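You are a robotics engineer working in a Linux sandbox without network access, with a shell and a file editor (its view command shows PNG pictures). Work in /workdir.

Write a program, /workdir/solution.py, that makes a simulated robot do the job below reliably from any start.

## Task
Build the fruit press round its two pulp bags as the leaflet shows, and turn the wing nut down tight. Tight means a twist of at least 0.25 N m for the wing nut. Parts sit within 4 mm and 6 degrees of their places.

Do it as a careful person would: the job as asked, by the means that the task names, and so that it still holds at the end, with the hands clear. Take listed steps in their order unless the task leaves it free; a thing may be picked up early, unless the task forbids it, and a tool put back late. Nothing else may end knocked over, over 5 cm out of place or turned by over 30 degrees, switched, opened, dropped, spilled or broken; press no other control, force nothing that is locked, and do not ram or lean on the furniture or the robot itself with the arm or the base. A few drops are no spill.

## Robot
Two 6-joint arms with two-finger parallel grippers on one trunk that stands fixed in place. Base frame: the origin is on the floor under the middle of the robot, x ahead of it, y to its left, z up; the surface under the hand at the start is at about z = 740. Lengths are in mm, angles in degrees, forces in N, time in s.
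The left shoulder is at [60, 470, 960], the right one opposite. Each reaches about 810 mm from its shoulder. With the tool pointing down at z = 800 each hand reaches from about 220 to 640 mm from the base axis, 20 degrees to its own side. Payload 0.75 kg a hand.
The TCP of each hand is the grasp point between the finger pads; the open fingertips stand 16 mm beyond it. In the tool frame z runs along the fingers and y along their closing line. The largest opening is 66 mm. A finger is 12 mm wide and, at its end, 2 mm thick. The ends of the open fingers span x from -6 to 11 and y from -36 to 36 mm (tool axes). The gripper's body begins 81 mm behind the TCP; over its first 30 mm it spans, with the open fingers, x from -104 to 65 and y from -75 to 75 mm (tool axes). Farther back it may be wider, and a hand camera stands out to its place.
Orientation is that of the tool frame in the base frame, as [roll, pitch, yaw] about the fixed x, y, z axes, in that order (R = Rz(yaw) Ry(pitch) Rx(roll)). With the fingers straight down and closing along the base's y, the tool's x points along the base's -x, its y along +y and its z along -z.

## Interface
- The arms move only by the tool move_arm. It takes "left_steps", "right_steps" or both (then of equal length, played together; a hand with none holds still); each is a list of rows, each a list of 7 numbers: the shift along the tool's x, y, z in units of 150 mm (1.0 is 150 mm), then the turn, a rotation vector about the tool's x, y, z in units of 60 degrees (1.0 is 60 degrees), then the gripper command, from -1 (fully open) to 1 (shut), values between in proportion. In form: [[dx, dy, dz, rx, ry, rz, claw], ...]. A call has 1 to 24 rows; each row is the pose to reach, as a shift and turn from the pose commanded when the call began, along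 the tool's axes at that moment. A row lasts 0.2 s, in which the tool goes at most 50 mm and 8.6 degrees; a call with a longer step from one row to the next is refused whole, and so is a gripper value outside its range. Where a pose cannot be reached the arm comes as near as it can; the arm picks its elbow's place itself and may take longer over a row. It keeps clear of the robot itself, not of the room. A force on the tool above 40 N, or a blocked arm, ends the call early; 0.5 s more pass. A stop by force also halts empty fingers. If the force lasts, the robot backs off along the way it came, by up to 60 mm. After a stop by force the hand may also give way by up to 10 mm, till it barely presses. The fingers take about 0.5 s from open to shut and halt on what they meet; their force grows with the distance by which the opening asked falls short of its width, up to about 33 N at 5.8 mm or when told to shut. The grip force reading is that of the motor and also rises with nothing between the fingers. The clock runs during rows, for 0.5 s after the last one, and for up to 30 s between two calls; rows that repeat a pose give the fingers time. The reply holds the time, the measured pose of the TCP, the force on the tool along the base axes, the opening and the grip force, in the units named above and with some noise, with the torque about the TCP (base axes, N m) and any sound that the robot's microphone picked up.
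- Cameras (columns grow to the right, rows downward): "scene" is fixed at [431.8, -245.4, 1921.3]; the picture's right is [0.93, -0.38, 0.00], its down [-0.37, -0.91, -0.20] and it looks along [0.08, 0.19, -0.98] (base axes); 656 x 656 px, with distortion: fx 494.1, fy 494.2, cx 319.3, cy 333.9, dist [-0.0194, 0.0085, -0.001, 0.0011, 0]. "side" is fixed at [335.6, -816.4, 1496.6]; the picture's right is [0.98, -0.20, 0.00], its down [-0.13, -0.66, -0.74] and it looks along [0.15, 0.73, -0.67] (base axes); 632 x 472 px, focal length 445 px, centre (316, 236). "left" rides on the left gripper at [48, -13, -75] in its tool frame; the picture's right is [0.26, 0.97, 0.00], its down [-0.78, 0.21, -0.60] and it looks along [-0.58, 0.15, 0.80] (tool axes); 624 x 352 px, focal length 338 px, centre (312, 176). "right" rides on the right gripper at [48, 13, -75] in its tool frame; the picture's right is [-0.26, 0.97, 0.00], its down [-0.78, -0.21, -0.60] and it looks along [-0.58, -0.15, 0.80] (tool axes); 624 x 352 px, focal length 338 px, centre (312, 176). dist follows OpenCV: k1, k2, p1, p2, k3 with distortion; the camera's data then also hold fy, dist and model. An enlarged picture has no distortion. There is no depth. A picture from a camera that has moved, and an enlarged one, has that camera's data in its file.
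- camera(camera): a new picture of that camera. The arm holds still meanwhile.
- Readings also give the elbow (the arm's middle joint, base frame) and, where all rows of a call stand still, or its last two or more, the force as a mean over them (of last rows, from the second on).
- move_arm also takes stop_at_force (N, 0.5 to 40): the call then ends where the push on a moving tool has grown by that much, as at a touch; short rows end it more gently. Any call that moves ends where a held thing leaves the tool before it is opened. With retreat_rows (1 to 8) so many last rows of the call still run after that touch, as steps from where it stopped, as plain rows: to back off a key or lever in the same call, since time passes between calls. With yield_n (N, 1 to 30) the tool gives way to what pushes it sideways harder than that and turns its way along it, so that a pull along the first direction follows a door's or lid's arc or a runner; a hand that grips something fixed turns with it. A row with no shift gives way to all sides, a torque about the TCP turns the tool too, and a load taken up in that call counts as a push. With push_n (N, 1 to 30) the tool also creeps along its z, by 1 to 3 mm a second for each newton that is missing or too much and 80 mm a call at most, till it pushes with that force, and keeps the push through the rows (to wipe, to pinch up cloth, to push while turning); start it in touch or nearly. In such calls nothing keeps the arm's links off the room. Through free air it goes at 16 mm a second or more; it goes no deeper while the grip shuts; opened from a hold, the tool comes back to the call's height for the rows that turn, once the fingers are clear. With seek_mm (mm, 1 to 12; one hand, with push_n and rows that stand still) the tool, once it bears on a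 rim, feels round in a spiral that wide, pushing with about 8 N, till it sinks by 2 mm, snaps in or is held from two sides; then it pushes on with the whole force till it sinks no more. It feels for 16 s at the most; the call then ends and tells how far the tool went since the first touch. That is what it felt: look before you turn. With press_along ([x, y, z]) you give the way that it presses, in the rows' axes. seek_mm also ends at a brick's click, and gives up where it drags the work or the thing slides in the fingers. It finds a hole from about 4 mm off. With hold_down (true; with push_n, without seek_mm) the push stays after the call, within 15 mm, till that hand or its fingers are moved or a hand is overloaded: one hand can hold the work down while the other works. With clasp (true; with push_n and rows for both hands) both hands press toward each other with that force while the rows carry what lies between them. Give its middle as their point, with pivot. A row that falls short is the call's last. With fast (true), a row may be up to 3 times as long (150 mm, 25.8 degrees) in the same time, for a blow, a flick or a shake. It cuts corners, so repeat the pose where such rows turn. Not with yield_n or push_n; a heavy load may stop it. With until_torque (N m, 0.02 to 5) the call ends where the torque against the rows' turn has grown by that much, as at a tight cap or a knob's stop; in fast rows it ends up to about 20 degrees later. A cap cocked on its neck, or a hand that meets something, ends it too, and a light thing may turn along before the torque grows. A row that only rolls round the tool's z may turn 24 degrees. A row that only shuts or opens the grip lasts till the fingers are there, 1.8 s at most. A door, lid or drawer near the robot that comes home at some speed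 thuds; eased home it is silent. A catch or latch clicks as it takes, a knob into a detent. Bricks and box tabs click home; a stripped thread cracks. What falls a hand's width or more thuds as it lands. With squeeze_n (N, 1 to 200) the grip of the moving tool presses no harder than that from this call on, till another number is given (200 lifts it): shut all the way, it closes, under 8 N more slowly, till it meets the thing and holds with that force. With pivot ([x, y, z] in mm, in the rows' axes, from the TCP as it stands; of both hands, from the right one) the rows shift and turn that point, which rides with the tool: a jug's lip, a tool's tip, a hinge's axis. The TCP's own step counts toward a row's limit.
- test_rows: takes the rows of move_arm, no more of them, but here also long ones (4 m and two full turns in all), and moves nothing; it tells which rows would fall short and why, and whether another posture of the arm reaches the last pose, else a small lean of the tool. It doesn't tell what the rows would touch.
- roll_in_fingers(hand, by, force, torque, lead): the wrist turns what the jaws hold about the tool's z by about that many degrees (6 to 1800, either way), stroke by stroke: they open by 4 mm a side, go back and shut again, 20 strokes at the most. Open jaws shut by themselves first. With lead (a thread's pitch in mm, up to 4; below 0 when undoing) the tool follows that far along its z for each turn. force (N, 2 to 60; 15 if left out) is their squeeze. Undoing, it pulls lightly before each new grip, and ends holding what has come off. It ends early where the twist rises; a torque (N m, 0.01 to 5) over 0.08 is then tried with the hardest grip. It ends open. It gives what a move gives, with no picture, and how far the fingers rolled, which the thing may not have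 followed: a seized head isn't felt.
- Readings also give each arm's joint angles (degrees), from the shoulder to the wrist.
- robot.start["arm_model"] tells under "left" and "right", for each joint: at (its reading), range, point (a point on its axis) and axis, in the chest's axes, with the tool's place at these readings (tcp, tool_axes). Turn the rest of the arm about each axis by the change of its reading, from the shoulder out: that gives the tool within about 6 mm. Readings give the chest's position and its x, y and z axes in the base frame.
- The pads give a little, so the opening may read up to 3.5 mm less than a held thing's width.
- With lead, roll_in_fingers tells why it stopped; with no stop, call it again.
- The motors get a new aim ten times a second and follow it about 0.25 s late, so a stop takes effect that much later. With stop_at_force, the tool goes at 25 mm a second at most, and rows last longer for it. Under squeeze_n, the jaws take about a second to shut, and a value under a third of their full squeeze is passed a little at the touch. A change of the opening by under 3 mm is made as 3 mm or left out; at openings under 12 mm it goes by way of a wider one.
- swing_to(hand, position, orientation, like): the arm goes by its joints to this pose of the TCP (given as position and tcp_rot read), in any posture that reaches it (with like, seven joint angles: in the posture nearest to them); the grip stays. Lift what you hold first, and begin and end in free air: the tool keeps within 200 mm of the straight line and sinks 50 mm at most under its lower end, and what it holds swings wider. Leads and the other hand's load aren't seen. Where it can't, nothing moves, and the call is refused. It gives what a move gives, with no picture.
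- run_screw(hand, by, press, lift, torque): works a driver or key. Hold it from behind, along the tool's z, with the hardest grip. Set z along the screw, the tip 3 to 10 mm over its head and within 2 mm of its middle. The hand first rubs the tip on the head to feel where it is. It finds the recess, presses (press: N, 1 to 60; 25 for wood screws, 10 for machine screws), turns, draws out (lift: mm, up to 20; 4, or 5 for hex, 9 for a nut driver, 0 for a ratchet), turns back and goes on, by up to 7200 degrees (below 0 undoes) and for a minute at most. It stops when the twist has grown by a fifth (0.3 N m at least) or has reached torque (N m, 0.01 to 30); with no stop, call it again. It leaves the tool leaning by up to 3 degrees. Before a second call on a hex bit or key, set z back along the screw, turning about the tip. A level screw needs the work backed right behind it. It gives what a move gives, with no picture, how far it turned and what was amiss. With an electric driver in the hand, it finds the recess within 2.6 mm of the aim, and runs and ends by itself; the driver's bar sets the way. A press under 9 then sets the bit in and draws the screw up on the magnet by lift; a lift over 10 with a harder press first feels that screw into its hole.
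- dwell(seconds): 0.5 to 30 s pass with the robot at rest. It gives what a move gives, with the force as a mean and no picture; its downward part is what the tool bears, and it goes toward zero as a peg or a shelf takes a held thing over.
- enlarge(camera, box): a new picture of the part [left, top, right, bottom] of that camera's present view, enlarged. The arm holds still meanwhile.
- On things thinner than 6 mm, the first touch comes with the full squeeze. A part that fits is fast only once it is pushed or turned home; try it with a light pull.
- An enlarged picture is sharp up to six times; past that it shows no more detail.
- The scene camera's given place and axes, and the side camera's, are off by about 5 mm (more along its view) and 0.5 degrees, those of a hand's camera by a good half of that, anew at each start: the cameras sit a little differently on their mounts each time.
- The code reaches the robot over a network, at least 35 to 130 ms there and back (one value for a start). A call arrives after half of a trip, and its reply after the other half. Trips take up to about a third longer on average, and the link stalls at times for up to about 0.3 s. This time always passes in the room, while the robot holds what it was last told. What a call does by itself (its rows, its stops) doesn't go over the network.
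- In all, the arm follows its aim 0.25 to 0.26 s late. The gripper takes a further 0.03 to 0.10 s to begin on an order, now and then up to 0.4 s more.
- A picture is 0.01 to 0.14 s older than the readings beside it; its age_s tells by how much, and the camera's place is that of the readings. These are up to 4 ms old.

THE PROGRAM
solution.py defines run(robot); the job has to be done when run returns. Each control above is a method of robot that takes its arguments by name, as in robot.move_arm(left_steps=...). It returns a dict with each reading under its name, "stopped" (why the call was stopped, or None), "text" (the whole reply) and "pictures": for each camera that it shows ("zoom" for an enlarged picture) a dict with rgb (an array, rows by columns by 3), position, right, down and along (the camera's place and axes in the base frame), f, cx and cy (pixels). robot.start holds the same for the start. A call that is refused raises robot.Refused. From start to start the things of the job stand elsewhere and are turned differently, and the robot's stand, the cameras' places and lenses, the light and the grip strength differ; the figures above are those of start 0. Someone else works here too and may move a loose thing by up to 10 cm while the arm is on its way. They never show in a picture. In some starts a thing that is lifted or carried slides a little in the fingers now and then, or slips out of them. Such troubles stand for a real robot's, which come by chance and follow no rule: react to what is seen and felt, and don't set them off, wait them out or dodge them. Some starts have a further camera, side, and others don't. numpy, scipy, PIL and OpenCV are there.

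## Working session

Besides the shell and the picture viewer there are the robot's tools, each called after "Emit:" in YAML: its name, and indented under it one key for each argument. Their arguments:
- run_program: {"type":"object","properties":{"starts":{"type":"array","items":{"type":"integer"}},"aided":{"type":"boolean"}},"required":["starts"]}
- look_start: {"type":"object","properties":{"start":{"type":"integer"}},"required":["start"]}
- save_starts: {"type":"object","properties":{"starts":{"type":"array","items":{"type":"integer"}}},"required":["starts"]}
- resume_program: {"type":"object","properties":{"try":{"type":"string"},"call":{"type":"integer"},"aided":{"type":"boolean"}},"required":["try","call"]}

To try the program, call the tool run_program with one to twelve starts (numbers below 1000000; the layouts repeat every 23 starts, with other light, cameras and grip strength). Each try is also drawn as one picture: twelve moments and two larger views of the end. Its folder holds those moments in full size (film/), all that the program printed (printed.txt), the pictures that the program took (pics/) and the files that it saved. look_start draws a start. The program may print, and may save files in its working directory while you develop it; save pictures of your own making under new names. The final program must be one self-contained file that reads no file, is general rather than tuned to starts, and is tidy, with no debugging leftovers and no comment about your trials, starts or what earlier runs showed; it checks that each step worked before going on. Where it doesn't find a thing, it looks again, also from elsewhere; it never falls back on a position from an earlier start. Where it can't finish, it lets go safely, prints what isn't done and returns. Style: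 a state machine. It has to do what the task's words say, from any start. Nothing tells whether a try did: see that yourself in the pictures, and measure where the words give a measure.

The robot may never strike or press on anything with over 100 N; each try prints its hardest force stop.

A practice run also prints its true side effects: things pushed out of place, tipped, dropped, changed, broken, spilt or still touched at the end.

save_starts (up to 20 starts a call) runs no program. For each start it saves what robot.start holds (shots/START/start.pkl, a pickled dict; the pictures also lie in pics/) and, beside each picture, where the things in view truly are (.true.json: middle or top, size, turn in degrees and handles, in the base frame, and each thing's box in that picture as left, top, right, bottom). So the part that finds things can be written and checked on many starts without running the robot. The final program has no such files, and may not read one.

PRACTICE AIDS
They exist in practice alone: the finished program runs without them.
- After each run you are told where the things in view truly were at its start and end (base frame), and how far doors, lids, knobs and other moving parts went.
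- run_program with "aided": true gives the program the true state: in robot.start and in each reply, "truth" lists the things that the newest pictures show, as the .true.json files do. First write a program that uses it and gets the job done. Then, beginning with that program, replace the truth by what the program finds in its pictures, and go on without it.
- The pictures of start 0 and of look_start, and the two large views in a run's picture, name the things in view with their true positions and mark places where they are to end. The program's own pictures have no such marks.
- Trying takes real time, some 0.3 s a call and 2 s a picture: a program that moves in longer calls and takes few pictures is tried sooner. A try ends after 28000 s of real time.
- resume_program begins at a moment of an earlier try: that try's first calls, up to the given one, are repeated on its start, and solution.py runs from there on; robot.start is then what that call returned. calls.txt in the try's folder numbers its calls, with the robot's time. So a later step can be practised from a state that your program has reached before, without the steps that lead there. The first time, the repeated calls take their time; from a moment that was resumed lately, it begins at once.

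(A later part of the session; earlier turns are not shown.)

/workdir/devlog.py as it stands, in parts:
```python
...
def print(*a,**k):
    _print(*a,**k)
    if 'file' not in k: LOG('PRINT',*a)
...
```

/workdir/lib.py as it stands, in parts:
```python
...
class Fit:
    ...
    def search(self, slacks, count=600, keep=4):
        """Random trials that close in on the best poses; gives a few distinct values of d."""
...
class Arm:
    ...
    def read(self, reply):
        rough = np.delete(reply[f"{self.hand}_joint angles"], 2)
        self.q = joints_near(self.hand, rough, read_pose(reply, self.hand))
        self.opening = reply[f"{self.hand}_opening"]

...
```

View /workdir/runs/026_start1/film.png

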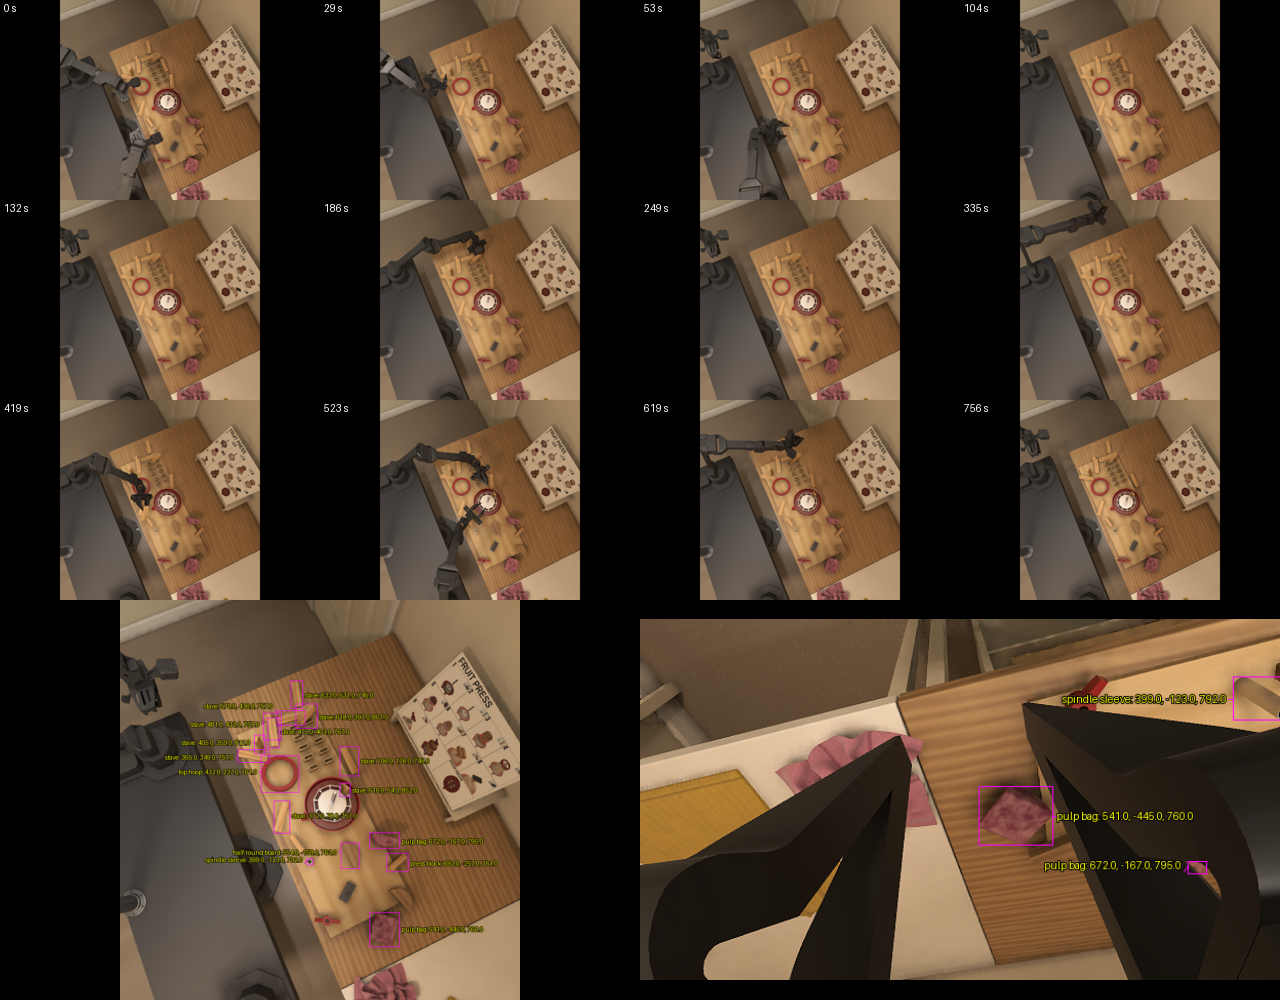

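```bash
cd /workdir && cat > tmp/hist.py <<'EOF'
import glob,re,collections
H=collections.defaultdict(list)
for d in sorted(glob.glob('runs/0[12]*_start*')):
    r,s=map(int,re.findall(r'\d+',d))
    if r<19: continue
    try: t=open(d+'/printed.txt').read(); L=open(d+'/log.txt').read()
    except: continue
    ok='wing nut is tight' in t
    m=re.search(r'Not done: (.*)',t)
    n=len(re.findall(r' NUDGE stave',L)); 
    H[s%23].append(f"{r}:{s} {'OK' if ok else ('nd:'+m.group(1).split(',')[0].split()[-1] if m else 'cut')} n{n}")
for l in sorted(H): print(l,' | '.join(H[l]))
EOF
python tmp/hist.py; for s in 15 18; do echo == $s; W=200 ./st 26 $s; done
```

```text
0 19:46 nd:stave n0
1 19:24 cut n1 | 20:1 cut n0 | 21:24 cut n0 | 22:1 cut n0 | 23:24 cut n0 | 24:47 cut n6 | 26:1 nd:stave n6
2 19:25 OK n0 | 24:48 OK n0
3 19:49 nd:stave n0 | 24:72 OK n0
4 19:50 cut n0 | 20:27 cut n0 | 20:4 cut n0 | 21:27 cut n0 | 21:4 cut n0 | 22:4 cut n0 | 23:27 cut n0 | 23:4 cut n0 | 24:73 nd:stave n0 | 26:4 cut n4
5 24:51 nd:hoop n1
6 19:29 OK n0 | 25:98 nd:board n0
7 19:30 cut n0 | 20:30 cut n0 | 20:7 cut n0 | 21:7 cut n0 | 22:30 cut n0 | 23:7 cut n0 | 25:99 OK n0 | 26:7 cut n5
8 25:100 cut n1
9 20:32 cut n0 | 20:9 cut n0 | 22:32 cut n0 | 22:9 cut n0 | 23:9 cut n0 | 24:32 cut n0 | 24:55 cut n1 | 25:101 nd:bag n0 | 26:32 nd:nut n0 | 26:9 nd:nut n0
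10 20:10 cut n0 | 20:33 cut n0 | 22:10 cut n0 | 24:56 OK n0 | 26:10 nd:nut n0
11 19:34 OK n0 | 25:103 OK n0
12 19:35 cut n0 | 25:104 OK n0
13 25:105 nd:stave n10
14 19:37 cut n1 | 24:60 nd:bag n1
15 19:38 cut n2 | 24:61 cut n6 | 26:15 cut n2
16 19:39 cut n0 | 20:16 cut n0 | 20:39 cut n0 | 21:16 cut n0 | 21:39 cut n0 | 22:39 cut n0 | 23:16 cut n0 | 25:108 OK n0 | 26:16 nd:nut n0
17 24:40 nd:stave n3 | 26:17 nd:nut n1
18 25:110 nd:stave n2 | 26:18 nd:stave n6
19 20:19 cut n0 | 22:19 cut n0 | 23:19 cut n0 | 25:111 nd:stave n2 | 26:19 nd:stave n2 | 26:42 nd:stave n1
20 25:112 OK n0
21 24:44 nd:hoop n0
22 25:114 cut n4
== 15
5s c3 SURVEY sleeve 
69s c58 NUDGE top stave[20 131 757] left tip[18 132 769] dir[0.18,-0.06,-0.98] stroke[-95 0 0] to[-75 131 757] score 6.2
120s c72 SURVEY stave 
144s c97 PICK stave[-73 137 762] left w30 pad[0 0 -25] dir[0.26,0.04,-0.97] q[50 41 87 -19 43 69] then right score 12.0 skew 0
170s c108 HAND_OVER stave[-140 -58 1000] right w30 pad[0 0 52] dir[-0.11,0.98,0.14] q[26 24 106 106 79 -103] then None score 4.7 skew 0
193s c128 PUT [55 18 852] drop 2 q[54 46 76 57 -43 -49] score 3.8
256s c188 PRINT PUT: the stave does not go into its place
259s c190 EXAMINE stave 
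272s c198 EXAMINED moved [0 -1.9 1.1 1.7 0.8 -6.2] pad [-4 2.1 53.2]
272s c198 PUT [55 18 852] drop 2 q[54 48 78 49 -48 -41] score 3.5
328s c252 NUDGE top stave[131 180 751] left tip[133 127 761] dir[0.48,-0.26,-0.84] stroke[16 12 0] to[147 192 745] score -12.9
363s c271 SURVEY stave 
400s c300 PRINT CHOOSE: no stave can be taken
405s c301 SURVEY stave 
463s c356 PRINT CHOOSE: no stave can be taken
472s c357 SURVEY stave 
530s c412 PRINT CHOOSE: no stave can be taken
538s c413 SURVEY stave 
601s c468 PRINT CHOOSE: no stave can be taken
609s c469 SURVEY stave 
666s c524 PRINT CHOOSE: no stave can be taken
674s c525 SURVEY stave 
734s c580 PRINT CHOOSE: no stave can be taken
742s c581 SURVEY stave 
800s c636 PRINT CHOOSE: no stave can be taken
808s c637 SURVEY stave 
== 18
6s c3 SURVEY sleeve 
67s c58 NUDGE side stave[77 101 762] left tip[7 116 770] dir[-0.04,-0.37,-0.93] stroke[19 -6 -0] to[96 96 762] score -10.0
115s c70 SURVEY stave 
145s c97 PRINT CHOOSE: no stave can be taken
165s c98 SURVEY stave 
228s c153 PRINT CHOOSE: no stave can be taken
256s c154 SURVEY stave 
315s c209 PRINT CHOOSE: no stave can be taken
330s c210 SURVEY stave 
392s c265 NUDGE top stave[94 92 761] left tip[47 105 778] dir[0.44,-0.32,-0.84] stroke[19 6 0] to[113 98 761] score -12.7
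432s c284 SURVEY stave 
461s c310 NUDGE top stave[108 105 759] left tip[58 115 776] dir[0.22,-0.3,-0.93] stroke[12 -16 0] to[120 89 759] score -19.9
502s c321 SURVEY stave 
530s c347 NUDGE top stave[110 99 761] left tip[65 108 785] dir[0.41,-0.56,-0.72] stroke[16 12 0] to[126 111 761] score -17.0
579s c365 SURVEY stave 
609s c391 NUDGE side stave[120 102 759] left tip[54 128 771] dir[0.36,-0.09,-0.93] stroke[20 3 0] to[137 100 759] score -5.0
640s c403 SURVEY stave 
667s c429 NUDGE top stave[102 139 757] left tip[100 139 769] dir[0.37,-0.08,-0.93] stroke[-62 -20 0] to[40 119 757] score -24.5
718s c445 PRINT Not done: fit the stave,fit the stave,tighten the wing nut
```

```bash
cd /workdir && sed -n 1,330p src/50_planner.py
```

```text
# ---------------------------------------------------------------- planning moves

# How far each finger stands off a part before taking it from the bench or the other hand, and after letting it go.
STAND_OFF, RECEIVING, LET_GO = 5.0, 8.0, 2.5
# What it costs if the other hand, or the same one, has to take a part anew.
PASSING, RETAKING = 5.0, 11.0
# Changes of the joints that raise the hand, and that draw it in toward the shoulder.
LIFT, FOLD = np.array([[0, -1.0, 0, 0, 0, 0], [0, -0.9, 1.6, 0, -0.7, 0]])


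def comfort(q):
    """Zero for an easy posture, less near a straight elbow or wrist or a joint's end, -inf for none."""
    elbow, wrist = q[..., 2], np.abs(q[..., 4])
    spare = np.minimum(q - LOWEST, HIGHEST - q).min(-1)
    strain = np.maximum(45 - elbow, 0) / 7 + np.maximum(30 - wrist, 0) / 5 + np.maximum(15 - spare, 0) / 5
    return np.where((spare > 5) & (wrist > 12), -strain, -np.inf)


def postures(arm, tools):
    """The joint angles along short tool paths (path, stop) in both wrist postures, and each path's comfort."""
    q = arm.calibration.joints(tools)
    return q, np.where((np.abs(np.diff(q, axis=1)) > 50).any((1, 3)), -np.inf, comfort(q).min(1))


def hand_room(tools, openings, obstacles, most=5.0):
    """How far a gripper is from the obstacles; its fingertips may brush the ground."""
    points = hand_points(tools, openings)
    ground = GROUND.gap(points, HAND_BALLS[:, 3], most).min(-1)
    return np.minimum(obstacles.gap(points, HAND_BALLS[:, 3], most).min(-1), 4 + 2 * ground)


def appraise(arm, tools, openings, obstacles):
    """A score for each short tool path (path, stop), with the joint angles at its first stop."""
    q, ease = postures(arm, tools)
    ease = ease - 0.002 * np.abs(np.nan_to_num(q[:, 0] - arm.q)).max(-1)
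    openings, room = np.broadcast_to(openings, tools.shape[:2]), np.where(np.isfinite(ease).any(1), 5.0, 0.0)
    for stop in range(tools.shape[1]):
        live = room > 0
        room[live] = np.minimum(room[live], hand_room(tools[live, stop], openings[live, stop], obstacles))
    return np.where(room > 0, ease.max(1) + room, -np.inf), q[np.arange(len(q)), 0, ease.argmax(1)]


def ranked(scores, most):
    """The indices of the best finite scores."""
    order = np.argsort(-scores)[:most]
    return order[np.isfinite(scores[order])]


class Way:
    """A way out of a tight spot: two shifts from it, and the joint angles at the spot and after each shift."""

    def __init__(self, shifts, q, score):
        self.shifts, self.q, self.score = shifts, q, score

    def outward(self, tool):
        return shift(self.shifts) @ tool


def way_out(arm, tool, q, opening, obstacles, liked, load=None, fit=lambda shifts: True):
    """The roomiest Way from a tool pose whose shifts are fit, in one of the liked directions if they are free;
    None if there is none."""
    posture, obstacles = int(q[4] < 0), obstacles + GROUND
    points, radii = hand_points(tool, opening), HAND_BALLS[:, 3]
    if load:
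        points = np.vstack([points, apply(tool @ load.pose, load.kind.dots)])
        radii = np.append(radii, np.zeros(len(load.kind.dots)))
    sunk = np.minimum(obstacles.gap(points, radii, 0), 0)
    first_choice = [[35 * way, 70 * way] for way in unit(liked)]
    others = [[50 * way, 115 * way] for way in unit([*liked, *(AROUND[::2] + 3 * Z)])]
    others += [[35 * way, 70 * way] for way in unit([*(AROUND + 0.3 * Z), *(AROUND + 1.3 * Z)])]
    others += [[far * way + 2 * Z, (far + 10) * way + 56 * Z] for far in (28, 65) for way in AROUND]
    for shifts in (np.array(first_choice), np.array(others)):
        first, last = shifts[:, :1], shifts[:, 1:]
        stops = np.hstack([first * [[0.15], [0.4], [0.7], [1]], first + (last - first) * [[0.3], [0.65], [1]]])
        angles, ease = postures(arm, shift(np.hstack([0 * first, stops])) @ tool)
        live = np.nonzero(np.isfinite(ease[:, posture]))[0]
        for stop in (1, 3):
            live = live[(obstacles.gap(points + stops[live, stop, None], radii, 0) - sunk).min(-1) > -1]
        gaps = (obstacles.gap(points + stops[live][:, :, None], radii, 25) - sunk).min(-1)
        wanted = 1 + 0.3 * np.linalg.norm(stops[live], axis=2)
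        scores = 4 * (np.minimum(gaps / wanted, 1).mean(1) - 1) + 0.3 * ease[live, posture] - 0.2 * live / len(shifts)
        for i in ranked(np.where((gaps.min(1) > -1) & (gaps[:, -1] > 12), scores, -np.inf), 10):
            if fit(shifts[live[i]]):
                return Way(shifts[live[i]], angles[live[i], [0, 4, 7], posture], scores[i])
    return None


def passable(arm, corners, obstacles):
    """Whether the arm stays clear between postures; near the ends it may be as close as it is there."""
    q = np.vstack([np.linspace(a, b, int(np.abs(b - a).max() / 3) + 2) for a, b in zip(corners, corners[1:])])
    room = arm.room(q, obstacles)
    along = np.append(0, np.cumsum(np.abs(np.diff(q, axis=0)) @ [8, 8, 6, 2, 3, 1]))
    needed = [end - 2 + 0.08 * np.maximum(far - 150, 0) for end, far in ((room[0], along), (room[-1], along[-1] - along))]
    return ((room >= np.minimum(26, np.minimum(*needed))).all() and ((q > LOWEST) & (q < HIGHEST)).all()
            and outreach(q).min() >= min(65, outreach(q[0]), outreach(q[-1])))


def clearings(arm, q, obstacles):
    """Postures near q, with more room, that the arm reaches without coming closer to anything."""
    steps = np.random.default_rng(0).normal(size=(90, 6)) * [7, 6, 9, 9, 9, 9] + 9 * LIFT
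    room = arm.room(q + steps[:, None] * np.linspace(0, 1, 6)[:, None], obstacles, 60)
    return q + steps[ranked(np.where(room.min(1) > np.minimum(room[:, 0] - 2, 26), room.mean(1), -np.inf), 4)]


def hazard(arm, corners):
    """What is at stake if the load falls between postures: the more, the longer it is high up or off the mat."""
    q = np.vstack([np.linspace(a, b, 8) for a, b in zip(corners, corners[1:])])
    places = (arm.calibration.tool(q) @ arm.load.pose)[:, :3, 3]
    harm = places[:, 2] - MAT + 3 * (MAT_COLUMN.distance(places, 300) + 40).clip(0)
    return harm[1:] @ np.linalg.norm(np.diff(places, axis=0), axis=1)


def route(arm, goal, obstacles):
    """Postures through which the arm can swing to the readings goal; None if none are found."""
    start, middle, random = arm.q, (arm.q + goal) / 2, np.random.default_rng(0)
    simple = [[], *([q + up * LIFT] for up in (8, 16, 28) for q in (start, goal, middle)),
              *([start + a * LIFT, goal + b * LIFT] for a, b in ((8, 8), (16, 16), (6, 20), (20, 6), (28, 28)))]
    if arm.load:
        simple += [[q + up * LIFT + near * FOLD, *last] for q in (start, middle) for up in (0, 7, 14) for near in (12, 25)
                   for last in ([], [goal + 7 * LIFT])]
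        simple.sort(key=lambda vias: hazard(arm, [start, *vias, goal]))

    def detours():
        yield from simple
        ends = list(itertools.product(clearings(arm, start, obstacles), clearings(arm, goal, obstacles)))
        yield from ends
        for scatter in (0, 1, 1, 1):
            yield from ([a, middle + 25 * LIFT + scatter * random.normal(size=6) * [18, 12, 18, 25, 25, 25], b] for a, b in ends)

    return next(([*vias, goal] for vias in detours()
                 if all(abs(q[4]) > 12 for q in vias) and passable(arm, [start, *vias, goal], obstacles)), None)


def viewpoint(arm, eyes, target, worth, obstacles, upright=0.0):
    """The readings for the best place of the arm's camera to look at a target. worth rates the eyes;
    upright is the merit of a picture in which tall things show between the fingers."""
    along = unit(target - eyes)
    right = unit(np.cross(along, Z + 0.01 * X))
    cameras = pose(np.stack([right, np.cross(along, right), along], -1), eyes)
    rolls = np.arange(0, 360, 20)
    q = arm.calibration.joints(cameras[:, None] @ turn(Z, rolls) @ inv(arm.calibration.mount))
    scores = comfort(q) - 0.01 * np.abs(np.nan_to_num(q - arm.q)).max(-1) - 2 * (q[..., 2] < 36)
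    scores += upright * np.abs(heading(rolls)[:, :1])
    for eye, usable in enumerate(np.isfinite(scores).any((1, 2))):
        scores[eye] += worth(eyes[eye]) if usable else 0
    best = q.reshape(-1, 6)[ranked(scores.ravel(), 400)]
    for some in np.array_split(best, 10):
        for q in some[arm.room(some, obstacles + GROUND) > 24]:
            return q
    return None


# ---------------------------------------------------------------- planning grasps

class Grasps:
    """The tool's poses in a part's frame that take hold of it: poses[twin, grasp], with widths and merits."""

    def __init__(self, kind):
        def frame(axis, middle):
            across = unit(np.cross(axis, np.roll(axis, 1)))
            return pose(np.column_stack([across, axis, np.cross(across, axis)]), middle)

        rows = [(frame(axis, middle) @ turn(Y, lean) @ turn(Z, flip) @ shift(-PAD - shallow * Z), width, merit - shallow / 2)
                for axis, middle, width, merit in kind.pinches
                for lean in range(0, 360, kind.lean) for flip in (0, 180) for shallow in (0, 3)]
        poses, widths, merits = map(np.array, zip(*rows))
        key = np.einsum("tgij,ij->tg", kind.twins[:, None] @ poses, np.sqrt(np.arange(2, 18)).reshape(4, 4)).min(0)
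        keep = np.isin(np.arange(len(key)), np.unique(key.round(4), return_index=True)[1])
        keep &= kind.solids.gap(hand_points(poses, widths + 2 * STAND_OFF), HAND_BALLS[:, 3], 1).min(1) > 0
        keep &= kind.solids.distance(hand_points(poses, widths), 1).min(1) > -1.5
        if kind is BOARD:
            # Pinched off its middle, a board is a wedge, which fingers that lie along it do not hold.
            keep &= (np.abs(poses[:, 1] @ [*PAD, 1]) < 12) | (np.abs(poses[:, 0, 1]) < 0.9) | (np.abs(poses[:, 1, 2]) < 0.8)
        self.poses, self.widths, self.merits = kind.twins[:, None] @ poses[keep], widths[keep], merits[keep]

    @staticmethod
    @functools.cache
    def of(kind):
        return Grasps(kind)


class Job:
    """A place for a part: any of some goals. entry: how high above it the part is still free. drops: the
    heights above it at which the part may be let go, with their merits. play: how far off it may be aimed."""

    def __init__(self, kind, goals, entry, drops, play):
        self.kind, self.goals, self.entry, self.drops, self.play = kind, goals.reshape(-1, 4, 4), entry, drops, play

    def at(self, T):
        return Job(self.kind, T @ self.goals, self.entry, self.drops, self.play)

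    @property
    def middle(self):
        return self.goals[0, :3, 3]

    @property
    def poised(self):
        return self.entry + 4

    def appraise(self, arm, tools, widths, drop, obstacles):
        """Scores and joint angles for the tool poses that hold the part at a goal, letting go at the height drop."""
        heights = [drop, drop, self.poised, (drop + self.poised) / 2][:3 + (self.poised - drop > 40)]
        openings = np.reshape(widths, (-1, 1)) + 2 * LET_GO * (np.arange(len(heights)) == 0)
        return appraise(arm, shift(np.outer(heights, Z)) @ tools[:, None], openings, obstacles)

    def values(self, arm, obstacles):
        """How good each of the kind's grasps is for this job."""
        grasps = Grasps.of(self.kind)
        tools = (self.goals[:, None, None] @ grasps.poses).reshape(-1, 4, 4)
        widths, values = np.resize(grasps.widths, len(tools)), np.full(len(tools), -np.inf)
        for drop, merit in self.drops:
            left = values < merit + 3
            values[left] = np.maximum(values[left], self.appraise(arm, tools[left], widths[left], drop, obstacles)[0] + merit)
        return values.reshape(-1, len(grasps.widths)).max(0) + grasps.merits


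class Taking:
    """How an arm takes a part: the tool in the part's frame as it comes (approach) and once the jaws have
    squared the part (grasp), the opening before and the width after, and the way in. taker is the arm
    that is to take the part anew before it goes into the press, if any."""

    def __init__(self, arm, part, approach, grasp, opening, width, q, score, taker=None):
        self.arm, self.part, self.approach, self.grasp = arm, part, approach, grasp
        self.opening, self.width, self.q, self.score, self.taker = opening, width, q, score, taker
        self.way = None

    @property
    def tool(self):
        return self.part.pose @ self.approach

    @property
    def skew(self):
        return np.linalg.norm(twist(inv(self.grasp) @ self.approach)[3:])

    def find_way(self, obstacles):
        """Plans a way in on which the hand's camera has the part in view."""
        def in_view(shifts):
            return min(self.arm.sight(tool, self.opening, self.part, obstacles) for tool in shift(shifts) @ self.tool) >= 10

        self.way = way_out(self.arm, self.tool, self.q, self.opening, obstacles + self.part.solids, backward(self.tool),
                           fit=in_view)
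        return self.way is not None


class Putting:
    """How an arm sets a part down: the goal, the height of letting go, and the ways in and out."""

    def __init__(self, goal, drop, way_in, way_back, score):
        self.goal, self.drop, self.way_in, self.way_back, self.score = goal, drop, way_in, way_back, score
        self.sweep = [*way_in.q, *way_back.q]


def pointing(azimuths, pitch, flip):
    """Tool orientations that point inward from some azimuths, pitched down, with the closing line level."""
    return turn(Z, azimuths) @ turn(Y, -90 - pitch) @ turn(Z, flip)


def backward(tool):
    """The directions in which open fingers best come and go; the first keeps the work in the camera's view."""
    return [0.35 * tool[:3, 0] - tool[:3, 2], -tool[:3, 2], Z]


def plan_putting(arm, load, width, job, obstacles):
    """The best Putting for a load as it is held; None if there is none."""
    goals, options = (job.goals[:, None] @ load.kind.twins).reshape(-1, 4, 4), []
    for drop, merit in job.drops:
        scores, q = job.appraise(arm, goals @ inv(load.pose), width, drop, obstacles)
        options += [(scores[i] + merit, goals[i], drop, q[i]) for i in ranked(scores, 3)]
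    for score, goal, drop, q in sorted(options, key=lambda option: -option[0])[:5]:
        low, high = shift([drop * Z, job.poised * Z]) @ goal @ inv(load.pose)
        way_in = way_out(arm, high, q, width, obstacles, [Z], load)
        way_back = way_in and way_out(arm, low, q, width + 2 * LET_GO, obstacles + load.kind.solids.at(goal), backward(low))
        if way_back:
            return Putting(goal, drop, way_in, way_back, score + way_in.score)
    return None


def laying(arm, kind, rest, obstacles):
    """A Job that lays a part on any free spot of the mat, as in the pose rest."""
    spots = np.array(list(itertools.product(range(-170, 70, 45), SIDE[arm.hand] * np.arange(150, 400, 45), [0])))
    goals = (shift(spots)[:, None] @ turn(Z, np.arange(0, 360, 30)) @ rest).reshape(-1, 4, 4)
    points = apply(goals, kind.outline)
    room = np.where(GROUND.distance(points * [1, 1, 0] + (MAT - 1) * Z, 1).max(1) < 0, obstacles.distance(points).min(1), 0)
    return Job(kind, goals[np.argsort(-room)[:max(12, min(120, (room > 25).sum()))]], 8, [(0, 0), (4, -2), (8, -6)], 3.0)


def over_mat(arm, ys, zs):
    """Spots between the robot and the press from which a part would fall onto the mat; ys are from the robot's middle."""
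    trunk = apply(arm.calibration.base, 330 * X[None])[0]
    return np.array(list(itertools.product(max(trunk[0], -185) + np.array([0, 45]), trunk[1] + np.array(ys), zs)))


def plan_passing(giver, load, width, taker, values, obstacles):
    """Where a giver holds its load for the taker (readings), and the taker's Taking; None if there is no way."""
    grasps = Grasps.of(load.kind)
    twin, index = np.nonzero(np.broadcast_to(values > values.max() - 6, grasps.poses.shape[:2]))
    tools, openings = load.pose @ grasps.poses[twin, index], grasps.widths[index] + 2 * RECEIVING
    hand, room = finger_solids(width + 2 * STAND_OFF) + HAND_SOLID, np.full(len(tools), 8.0)
    for back, away in ((0, 0), (25, 0), (0, 25), (60, 0), (0, 60)):
        live = room > 2
        points = hand_points(shift(away * Z) @ tools[live] @ shift(-back * Z), openings[live])
        room[live] = np.minimum(room[live], hand.gap(points, HAND_BALLS[:, 3], 8).min(1))
    worth = np.where(room > 2, values[index] + 0.6 * room - 2 * tools[:, 2, 2], -np.inf)

    spots = over_mat(giver, (-70, 0, 70), (920, 1000))
    turns = (turn(Z, -SIDE[giver.hand] * np.arange(-20, 141, 20))[:, None, None]
             @ turn(Y, np.arange(60, 181, 20))[:, None] @ turn(Z, np.arange(0, 360, 30))).reshape(-1, 4, 4)
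    holds = shift(np.resize(spots, (len(turns) + 1, 3))[np.random.default_rng(0).permutation(len(turns))]) @ turns
    holds = holds @ shift(-load.middle)
    q_giver, ease = postures(giver, holds[:, None] @ shift([0 * Z, -60 * Z]))
    ease = ease - 0.006 * np.abs(np.nan_to_num(q_giver[:, 0] - giver.q)).max(-1)
    good = ranked(ease.max(1), len(holds))
    good = good[(hand_room(holds[good], width, obstacles, 25) > 24)
                & (obstacles.distance(apply(holds[good] @ load.pose, load.kind.outline), 30).min(1) > 25)]
    holds, q_giver, ease = holds[good], q_giver[good, 0, ease[good].argmax(1)], ease[good].max(1)

    for i in ranked(worth, 40)[::4]:
        scores, q_taker = appraise(taker, holds[:, None] @ tools[i] @ shift([0 * Z, -60 * Z]), openings[i], obstacles.grown(15))
        scores = scores + ease - 0.002 * holds[:, 2, 3]
        for k in ranked(scores, 3):
            grasp = grasps.poses[twin[i], index[i]]
            taking = Taking(taker, Part(load.kind, holds[k] @ load.pose), grasp, grasp, openings[i],
                            grasps.widths[index[i]], q_taker[k], values[index[i]])
            if taking.find_way(obstacles + giver.solids(q_giver[k], width)):
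                return q_giver[k], taking
    return None
```

```bash
cd /workdir && cat tmp/k1.py; timeout 100 python tmp/k1.py | tail -40
```

```text
import glob,re,numpy as np
R=[]
for f in sorted(glob.glob('/workdir/runs/02[3-5]_start*/log.txt')):
    L=[l for l in open(f) if re.match(r'\d+s c\d+ u\d+ [A-Z_]{3,} ',l)]
    for i,l in enumerate(L):
        m=re.search(r'PICK \w+ take (\w+)\[(.*?)\].* then (\w+) score (\S+) skew (\d+)',l)
        if m:
            nx=L[i+1] if i+1<len(L) else ''
            ok='PRINT' not in nx
            R.append((float(m.group(4)),int(m.group(5)),m.group(1),m.group(3),ok,f.split('/')[-2],m.group(2),nx.strip()[-60:] if not ok else ''))
for lo,hi in((-99,-8),(-8,-4),(-4,0),(0,3),(3,6),(6,10),(10,99)):
    for sk in (0,1):
        r=[x for x in R if lo<=x[0]<hi and (x[1]>0)==sk]
        if r: print(lo,hi,'skew' if sk else 'square',sum(x[4] for x in r),'/',len(r))
for x in sorted(R):
    if not x[4]: print(*x)
6 10 square 74 / 76
6 10 skew 6 / 7
10 99 square 282 / 301
10 99 skew 3 / 3
-10.5 0 stave right False 024_start40 124. 227. 756. u179 PRINT PICK: the left hand did not get hold of the stave
-2.6 0 stave right False 024_start40 123. 227. 758. 799s c620 u133 PRINT PICK: the stave is not where it was
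-2.4 35 stave None False 024_start73 -234.  132.  746. PICK: the right hand meets something on its way to the stave
-2.0 29 stave right False 024_start61 132. 188. 748. 701 u112 PRINT PICK: the stave lies otherwise than it seemed
-1.5 35 stave None False 025_start105 128. 528. 746.  PICK: the left hand meets something on its way to the stave
-0.6 24 stave right False 025_start110 102. 139. 757. 711s c584 u162 PRINT PICK: the stave is not where it was
0.7 35 stave right False 025_start114 125. 366. 752.  u88 PRINT PICK: the left hand did not get hold of the stave
0.9 29 stave None False 024_start73 -231.  131.  748. PICK: the right hand meets something on its way to the stave
2.2 26 stave right False 024_start73 -233.  132.  749.  PICK: the left hand meets something on its way to the stave
3.3 13 stave None False 025_start105 128. 526. 749. c1116 u662 PRINT PICK: a pose is out of the left arm's reach
5.1 26 stave None False 025_start110 179. 149. 757. 849s c666 u212 PRINT PICK: the stave is not where it was
5.6 0 hoop right False 024_start44 -124.  150.  805. 1070s c860 u99 PRINT PICK: the hoop is not where it was
5.6 0 stave right False 024_start55  84. 507. 744. 976s c809 u91 PRINT PICK: the stave is not where it was
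5.8 0 stave None False 025_start111   -9. -237.  812. 1206s c879 u212 PRINT PICK: the stave is not where it was
7.1 0 stave None False 025_start105 103. 375. 761. 716s c581 u110 PRINT PICK: the stave is not where it was
8.5 12 stave right False 024_start47 134. 426. 761. 1084s c777 u154 PRINT PICK: the stave is not where it was
9.7 0 board None False 025_start98  -10. -326.  763. 1148s c933 u140 PRINT PICK: the board is not where it was
10.2 0 stave right False 025_start111 -143.  370.  757. 1039s c743 u194 PRINT PICK: the stave is not where it was
10.6 0 sleeve None False 024_start55 -165. -155.  792. 94s c64 u22 PRINT PICK: the sleeve is not where it was
11.4 0 board left False 025_start104  -10. -195.  764. 902s c726 u108 PRINT PICK: the board is not where it was
12.2 0 stave right False 024_start51 -38. 440. 755. 554s c425 u67 PRINT PICK: the stave is not where it was
12.5 0 stave None False 025_start105 -155. -151.  812. 774s c614 u131 PRINT PICK: the stave is not where it was
12.5 0 stave None False 025_start114 129. 359. 756.  PICK: the left hand meets something on its way to the stave
12.7 0 stave None False 025_start101  78. 513. 746. 588s c481 u69 PRINT PICK: the stave is not where it was
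12.9 0 bag None False 025_start108   87. -213.  795. c724 u124 PRINT PICK: the right arm finds no way to its work
13.0 0 stave None False 025_start105 -176. -162.  812. 895s c688 u195 PRINT PICK: the stave is not where it was
13.3 0 stave None False 024_start47 -74. 399. 757. 451s c336 u62 PRINT PICK: the stave is not where it was
13.5 0 sleeve None False 025_start114 -165. -155.  792. c64 u25 PRINT PICK: the sleeve lies otherwise than it seemed
13.6 0 sleeve None False 024_start51 -165. -155.  792. c63 u33 PRINT PICK: the sleeve lies otherwise than it seemed
14.8 0 stave None False 024_start47 -171. -164.  812. 840s c621 u107 PRINT PICK: the stave is not where it was
16.6 0 stave None False 024_start61 -152. -154.  812. 963s c770 u125 PRINT PICK: the stave is not where it was
16.6 0 stave None False 025_start111  11. 209. 813. 518s c380 u83 PRINT PICK: the stave is not where it was
16.9 0 stave None False 025_start103  34. 377. 764.  PICK: the left hand meets something on its way to the stave
16.9 0 stave None False 025_start114 -235.  480.  800. 760s c608 u95 PRINT PICK: the stave is not where it was
17.0 0 stave None False 025_start111 -158.  342.  812. 568s c413 u93 PRINT PICK: the stave is not where it was
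17.2 0 nut None False 024_start56 -160. -288.  767. 1449s c1145 u125 PRINT PICK: the nut is not where it was
```

```bash
cd /workdir && sed -n 330,431p src/50_planner.py; cat src/25_parts.py | sed -n 60,151p; cat src/20_kit.py
```

```text
def plan_lending(giver, load, width, taker, values, obstacles):
    """A passing after which the giver can take the part back with a grasp of good value; None if there is none."""
    passing = plan_passing(giver, load, width, taker, Grasps.of(load.kind).merits, obstacles)
    lent = passing and Part(load.kind, inv(passing[1].grasp))
    return passing if passing and plan_passing(taker, lent, passing[1].width, giver, values, obstacles) else None


def plan_showing(arm, obstacles):
    """Two tool poses in free air in which the scene camera sees a load from the side, and the readings at the first."""
    spots = over_mat(arm, SIDE[arm.hand] * np.array([20, 120]), (1040, 1090))
    turns = turn(Z, -SIDE[arm.hand] * np.arange(0, 91, 30))[:, None, None] @ turn(Y, 100) @ turn(
        Z, np.array([(90, 40), (90, 140), (-90, -40), (-90, -140)]))
    paths = (shift(spots)[:, None, None, None] @ turns).reshape(-1, 2, 4, 4)
    scores, q = appraise(arm, paths, arm.opening, obstacles)
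    scores = scores + obstacles.distance(paths[:, 0, :3, 3], 130) / 10
    if not np.isfinite(scores.max()):
        raise Trouble(f"the {arm.hand} arm has no room to show what it holds")
    return paths[scores.argmax()], q[scores.argmax()]


def fallen(part):
    """Whether a part is a bag that lies on its flat or its round side, where it is too wide for the jaws."""
    return part.kind is BAG and abs(part.pose[2, 2]) < 0.4 and abs(part.pose[2, 0]) > 0.75


def pinned(part, obstacles):
    """Whether something lies on a part or stands over it."""
    points = apply(part.pose, part.kind.dots)
    sunk = np.minimum(obstacles.distance(points, 0), 0)
    return (obstacles.distance(points + 9 * Z, 0) - sunk).min() < -2


def pick_options(arm, part, obstacles, yaw, lean, stand_off):
    """For each grasp of a part, the best way to come at it: score, tool pose, twin, opening and joint angles.

    The hand comes turned about the vertical by yaw, and leaning toward its shoulder by lean.
    """
    grasps, skew = Grasps.of(part.kind), np.hypot(yaw, lean)
    tools = part.pose @ grasps.poses
    if skew:
        outward = part.middle - arm.shoulder
        pinches = tools @ shift(PAD)
        pinches[..., :3, :3] = rot(lean * unit(np.cross(outward, Z))) @ rot(yaw * Z) @ pinches[..., :3, :3]
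        tools, obstacles = pinches @ shift(-PAD), obstacles + part.solids
    openings = np.minimum(grasps.widths + 2 * stand_off + 0.5 * skew, FULL_OPENING)
    scores, q = appraise(arm, tools.reshape(-1, 1, 4, 4) @ shift([0 * Z, -25 * Z]),
                         np.tile(openings, len(tools))[:, None], obstacles)
    scores = scores.reshape(tools.shape[:2])
    best = scores.argmax(0), np.arange(len(openings))
    return (scores[best] - 0.12 * abs(yaw) - 0.2 * abs(lean), tools[best], grasps.poses[best],
            openings, q.reshape(tools.shape[:2] + (6,))[best])


SQUARE = [(0, 0, STAND_OFF)]
ASKEW = [(0, 0, 3)] + [(yaw, lean, 3) for yaw in (0, -13, 13, -26, 26) for lean in (0, 12, 24, -12, -24) if yaw or lean]


def likeness(tools, others):
    """How many of the other tool poses are much like each of the tools."""
    return sum((np.linalg.norm(tools[..., :3, 3] - T[:3, 3], axis=-1) < 20) & (np.abs(tools[..., :3, 1] @ T[:3, 1]) > 0.9)
               & (tools[..., :3, 2] @ T[:3, 2] > 0.95) for T in others)


def plan_picking(arms, parts, job, values, surroundings, failures, styles):
    """The best Taking of one of the parts that lets the job be done, if need be by way of the other hand
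    or by taking the part anew with the same one.

    values[arm] rates the grasps for the job; surroundings(part) gives the obstacles without that part;
    failures are tool poses that did not work. Parts beside the press go first, while they can be got at.
    """
    grasps, options, best = Grasps.of(job.kind), [], max(value.max() for value in values.values())
    for part, (arm, other), style in itertools.product(parts, (arms, arms[::-1]), styles):
        if np.linalg.norm(part.middle - arm.shoulder) > 830 or fallen(part):
            continue
        obstacles = surroundings(part)
        scores, tools, squared, openings, q = pick_options(arm, part, obstacles, *style)
        beside = np.hypot(*part.middle[:2]) < 200 and part.middle[0] > -60
        scores = scores + 12 * min(part.quality, 0.62) - 10 * pinned(part, obstacles) - 7 * likeness(tools, failures) + 6 * beside
        for taker, total in ((None, scores + values[arm]),
                             (other, scores + grasps.merits + values[other].max() - PASSING),
                             (arm, scores + grasps.merits + best - RETAKING)):
            options += [Taking(arm, part, inv(part.pose) @ tools[i], squared[i], openings[i], grasps.widths[i], q[i],
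                               total[i], taker) for i in ranked(total, 18)[::3]]
    for taking in sorted(options, key=lambda taking: -taking.score)[:40]:
        arm, taker, obstacles = taking.arm, taking.taker, surroundings(taking.part)
        load = Part(job.kind, inv(taking.grasp))
        then = laying(arm, job.kind, job.kind.rests[0], obstacles) if taker is arm else job
        if (taking.find_way(obstacles)
                and way_out(arm, taking.tool, taking.q, taking.width, obstacles, [Z], Part(job.kind, inv(taking.approach)))
                and (plan_passing(arm, load, taking.width, taker, values[taker], obstacles) if taker not in (None, arm)
                     else plan_putting(arm, load, taking.width, then, obstacles))):
            return taking
    return None


def plan_taking(*task):
    """A square Taking if there is a good one, else the better of that and a skewed one."""
    square = plan_picking(*task, SQUARE)
    if square and square.score > 3:
        return square
    return max(filter(None, (square, plan_picking(*task, ASKEW))), key=lambda taking: taking.score, default=None)
        return apply(self.pose, np.vstack([self.kind.points, self.kind.edges.points]))


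def bodies(parts):
    return Solids.union(part.solids for part in parts)


def spins(count, *flips):
    """The turns about z, and the half turns about other axes, that leave a shape as it is."""
    return [turn(Z, 360 * i / count) @ flip
            for flip in (np.eye(4), *(turn(axis, 180) for axis in flips)) for i in range(count)]


def plain(outline, height, rounding):
    """A prism; its rounded edges make it look smaller than it is."""
    piece = prism(outline, -height / 2, height / 2)
    return [piece], Edges.hull(piece * (1 - np.asarray(rounding) / np.ptp(piece, axis=0)))


def bore(radius, low, high, count=12):
    return Edges.wall(circle(radius, count)[::-1], low, high, "top foot")


def base_shape():
    """The pan with its slotted ring and its spindle, in the world frame."""
    outer, inner = (circle(apothem / np.cos(np.radians(18)), 10) for apothem in (67.8, 52.6))
    spout = np.array([(-104, 16, 806), (-128.8, 8.1, 793.8), (-128.8, -8.1, 793.8), (-104, -16, 806)])
    pieces = [prism(circle(106, 14), 780, 809), prism(outer, 800, FLOOR), prism(circle(7.2, 12), FLOOR, SPINDLE_TOP),
              np.vstack([spout, spout * [1, 1, 0] + 785 * Z]),
              *(prism(circle(11, 8) + 92 * heading(a)[:2], MAT, 785) for a in (60, 180, 300))]
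    return pieces, Edges.union([
        Edges.wall(outer, 0, FLOOR + 1, "top"), Edges.wall(inner, 0, FLOOR - 0.3, "top"),
        Edges.wall(circle(104, 64), 0, 809, "top", 12), Edges.wall(circle(99, 64)[::-1], 0, 809, "top", 12),
        Edges.wall(circle(7, 24), FLOOR + 10, SPINDLE_TOP - 4, "sides", 10),
        *(Edges.line(a, b, Z, normal, 6) for a, b, normal in zip(spout, spout[1:], (Y, -X, -Y)))])


def sleeve_shape():
    return ring(8, 9.6, -40, 40, 8), Edges.wall(circle(9.4, 16), -40, 40, step=12) + bore(8, -40, 40, 16)


def hoop_shape():
    edges = Edges.wall(circle(71.6, 40), -9.5, 9.5, step=12) + bore(55.8, 5, 9.5, 40)
    return ring(55.8, 72, -9.5, 9.5, 20), edges


def plate_shape():
    pieces, edges = plain(oblong(72, 34), 12, (0.2, 0.2, 0.8))
    return pieces, edges + Edges.wall(circle(8.5, 12)[::-1], 0, 5.6, "top") + Edges.wall(circle(8.5, 12), -5.6, 0, "foot")


def nut_shape():
    wing = np.array([(x, s * y, z) for x, y, *zs in ((14, 7.2, -7.3, 12.6), (45, 4.9, 7.3, 23))
                     for z in zs for s in (1, -1)])
    pieces = [prism(circle(17, 14), -13, 13), wing, wing * [-1, -1, 1]]
    edges = Edges.union([Edges.wall(circle(17, 20), -13, 13), bore(7.5, -13, 13, 10), *map(Edges.hull, pieces[1:])])
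    return pieces, edges[Solids.union(map(Solids.hull, pieces)).distance(edges.points) > -1]


def across_segment(radius, cut, zs):
    """Pinches from the flat to the round side of a segment; off its middle they squeeze it out."""
    ys = (0, 10, -10, 15, -15, 19, -19)
    widths = [np.sqrt(radius ** 2 - max(abs(y) - 5, 0) ** 2) - cut for y in ys]
    return [(X, ((width + cut - radius) / 2, y, z), width, -(y / 11) ** 2) for y, width in zip(ys, widths) for z in zs]


WOOD, MIRROR = [(-0.25, 0.25, -0.14, 1)], [(-1, 0.2, -1, 1)]
RED, PULP, IRON = [(0.28, 2, -1, 1), (-0.2, 2, -1, -0.14)], [(-0.08, 0.7, -1, -0.14)], [(-1, 0.0, -1, -0.11)]

BASE = Kind("base", 1, base_shape(), 1.0, RED, [], spins(1), [])
SLEEVE = Kind("sleeve", 1, sleeve_shape(), 0.03, MIRROR, [Z, X], spins(18, X),
              [(X, (0, 0, z), 19, 0) for z in (0, 14, 24, 31)], 90, 0.78)
STAVE = Kind("stave", 10, plain(oblong(10, 30), 120, 1.05), 0.025, WOOD,
             [X, Z, Y, (1, 0, 1.1), (0, 1, 1.2), (1, 0.45, 0), (1, 0, 0.3)], spins(2, X),
             [(Y, (0, 0, z), 30, merit) for z, merit in ((0, 0), (25, 0), (42, 0), (52, 0), (55, -1))]
             + [(X, (0, y, z), 10, -y / 10) for y in (0, 8) for z in (0, 25, 42, 52)])
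HOOP_WALL = 16.2
HOOP = Kind("hoop", 1, hoop_shape(), 0.12, RED, [Z], spins(24), [(X, (63.9, 0, 3), HOOP_WALL, 0)])
BAG = Kind("bag", 2, plain(segment(50.9, 11.9), 86, (0.7, 3.4, 5.6)), 0.15, PULP, [Z, X, -X, (-1, 0.2, 0), (-1, 0.45, 0)], spins(1, X),
           across_segment(50.9, 11.9, (0, 20, 31)), contrast=0.92)
BOARD = Kind("board", 2, plain(segment(51.7, 8.5), 22, (0.8, 1, 1.1)), 0.05, WOOD,
             [Z, (0.45, 0, 1), (-0.45, 0, 1), (0, 0.45, 1), (0, -0.45, 1)], spins(1, X),
             across_segment(51.7, 8.5, (0, 4))
             + [(Z, (x, y, 0), 22, -1) for x, y in ((10, 0), (-11, 0), (-11, 36), (2, 25))])
BLOCK = Kind("block", 2, plain(oblong(22, 80), 24, 0.8), 0.03, WOOD, [Z, Y], spins(2, X),
             [(axis, y * Y + side * np.cross(axis, Y), width, -y / 30)
              for axis, width in ((X, 22), (Z, 24)) for y in (0, 18, 31) for side in (0, 4)])
PLATE = Kind("plate", 1, plate_shape(), 0.15, IRON, [Z], spins(2, X),
             [(Y, (x, 0, 0), 34, -x / 15) for x in (0, 14, 27)] + [(Z, (26, 0, 0), 12, -2)])
NUT = Kind("nut", 1, nut_shape(), 0.1, RED, [Z, Y, -Z, (0.4, 0, 1), (0, 0.4, 1)], spins(2),
           [(Y, (0, 0, z), 34, 0) for z in (-5, 0, 5)] + [(Y, (33, 0, 10), 12, -2), (Z, (0, 11, 0), 26, -1)])
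KINDS = (HOOP, BAG, NUT, PLATE, BOARD, BLOCK, SLEEVE, STAVE)


# ---------------------------------------------------------------- the bench

TABLE, MAT, RACK, FLOOR, SPINDLE_TOP = 740.0, 752.0, 776.0, 818.0, 982.0
MAT_OUTLINE = oblong(330, 860) + [-50, 0]
SOCKETS = [oblong(39.4, 19.2) + [38.2 + x, 258.2 + y] for x in (-33, 33) for y in range(-92, 93, 46)]
PEG = circle(5.6, 12) + [-165.3, -155.3]

GROUND = Solids.box((-255, 600), (-590, 590), (TABLE - 40, TABLE)) + Solids.prism(MAT_OUTLINE, TABLE - 10, MAT)
MAT_COLUMN = Solids.prism(MAT_OUTLINE, 0, 2000)
RACK_SOLID = Solids.union(Solids.prism(outline, MAT - 10, RACK) for outline in SOCKETS) + Solids.prism(PEG, MAT - 10, MAT + 30)
BENCH = GROUND + RACK_SOLID
BENCH_EDGES = Edges.union([Edges.wall(MAT_OUTLINE, 0, MAT, "top", 16),
                           *(Edges.wall(outline, 0, RACK, "top", 14) for outline in SOCKETS)])
OTHER_EDGES = Edges.union([Edges.wall(oblong(900, 1180) + [195, 0], 0, TABLE, "top", 30),
                           Edges.wall(MAT_OUTLINE, TABLE, MAT, "foot", 16), Edges.wall(PEG, MAT, MAT + 30),
                           *(Edges.wall(outline, MAT, RACK, "foot sides", 14) for outline in SOCKETS),
                           *(Edges.wall(oblong(31.4, 11.4)[::-1] + outline.mean(0), 0, RACK, "top", 14)
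                             for outline in SOCKETS)])
# The counter beside the table and the leaflet's stand, with room for what lies on them.
FURNITURE = Solids.box((-300, 600), (-900, -600), (700, 830)) + Solids.box((370, 600), (-320, 320), (700, 1050))
```

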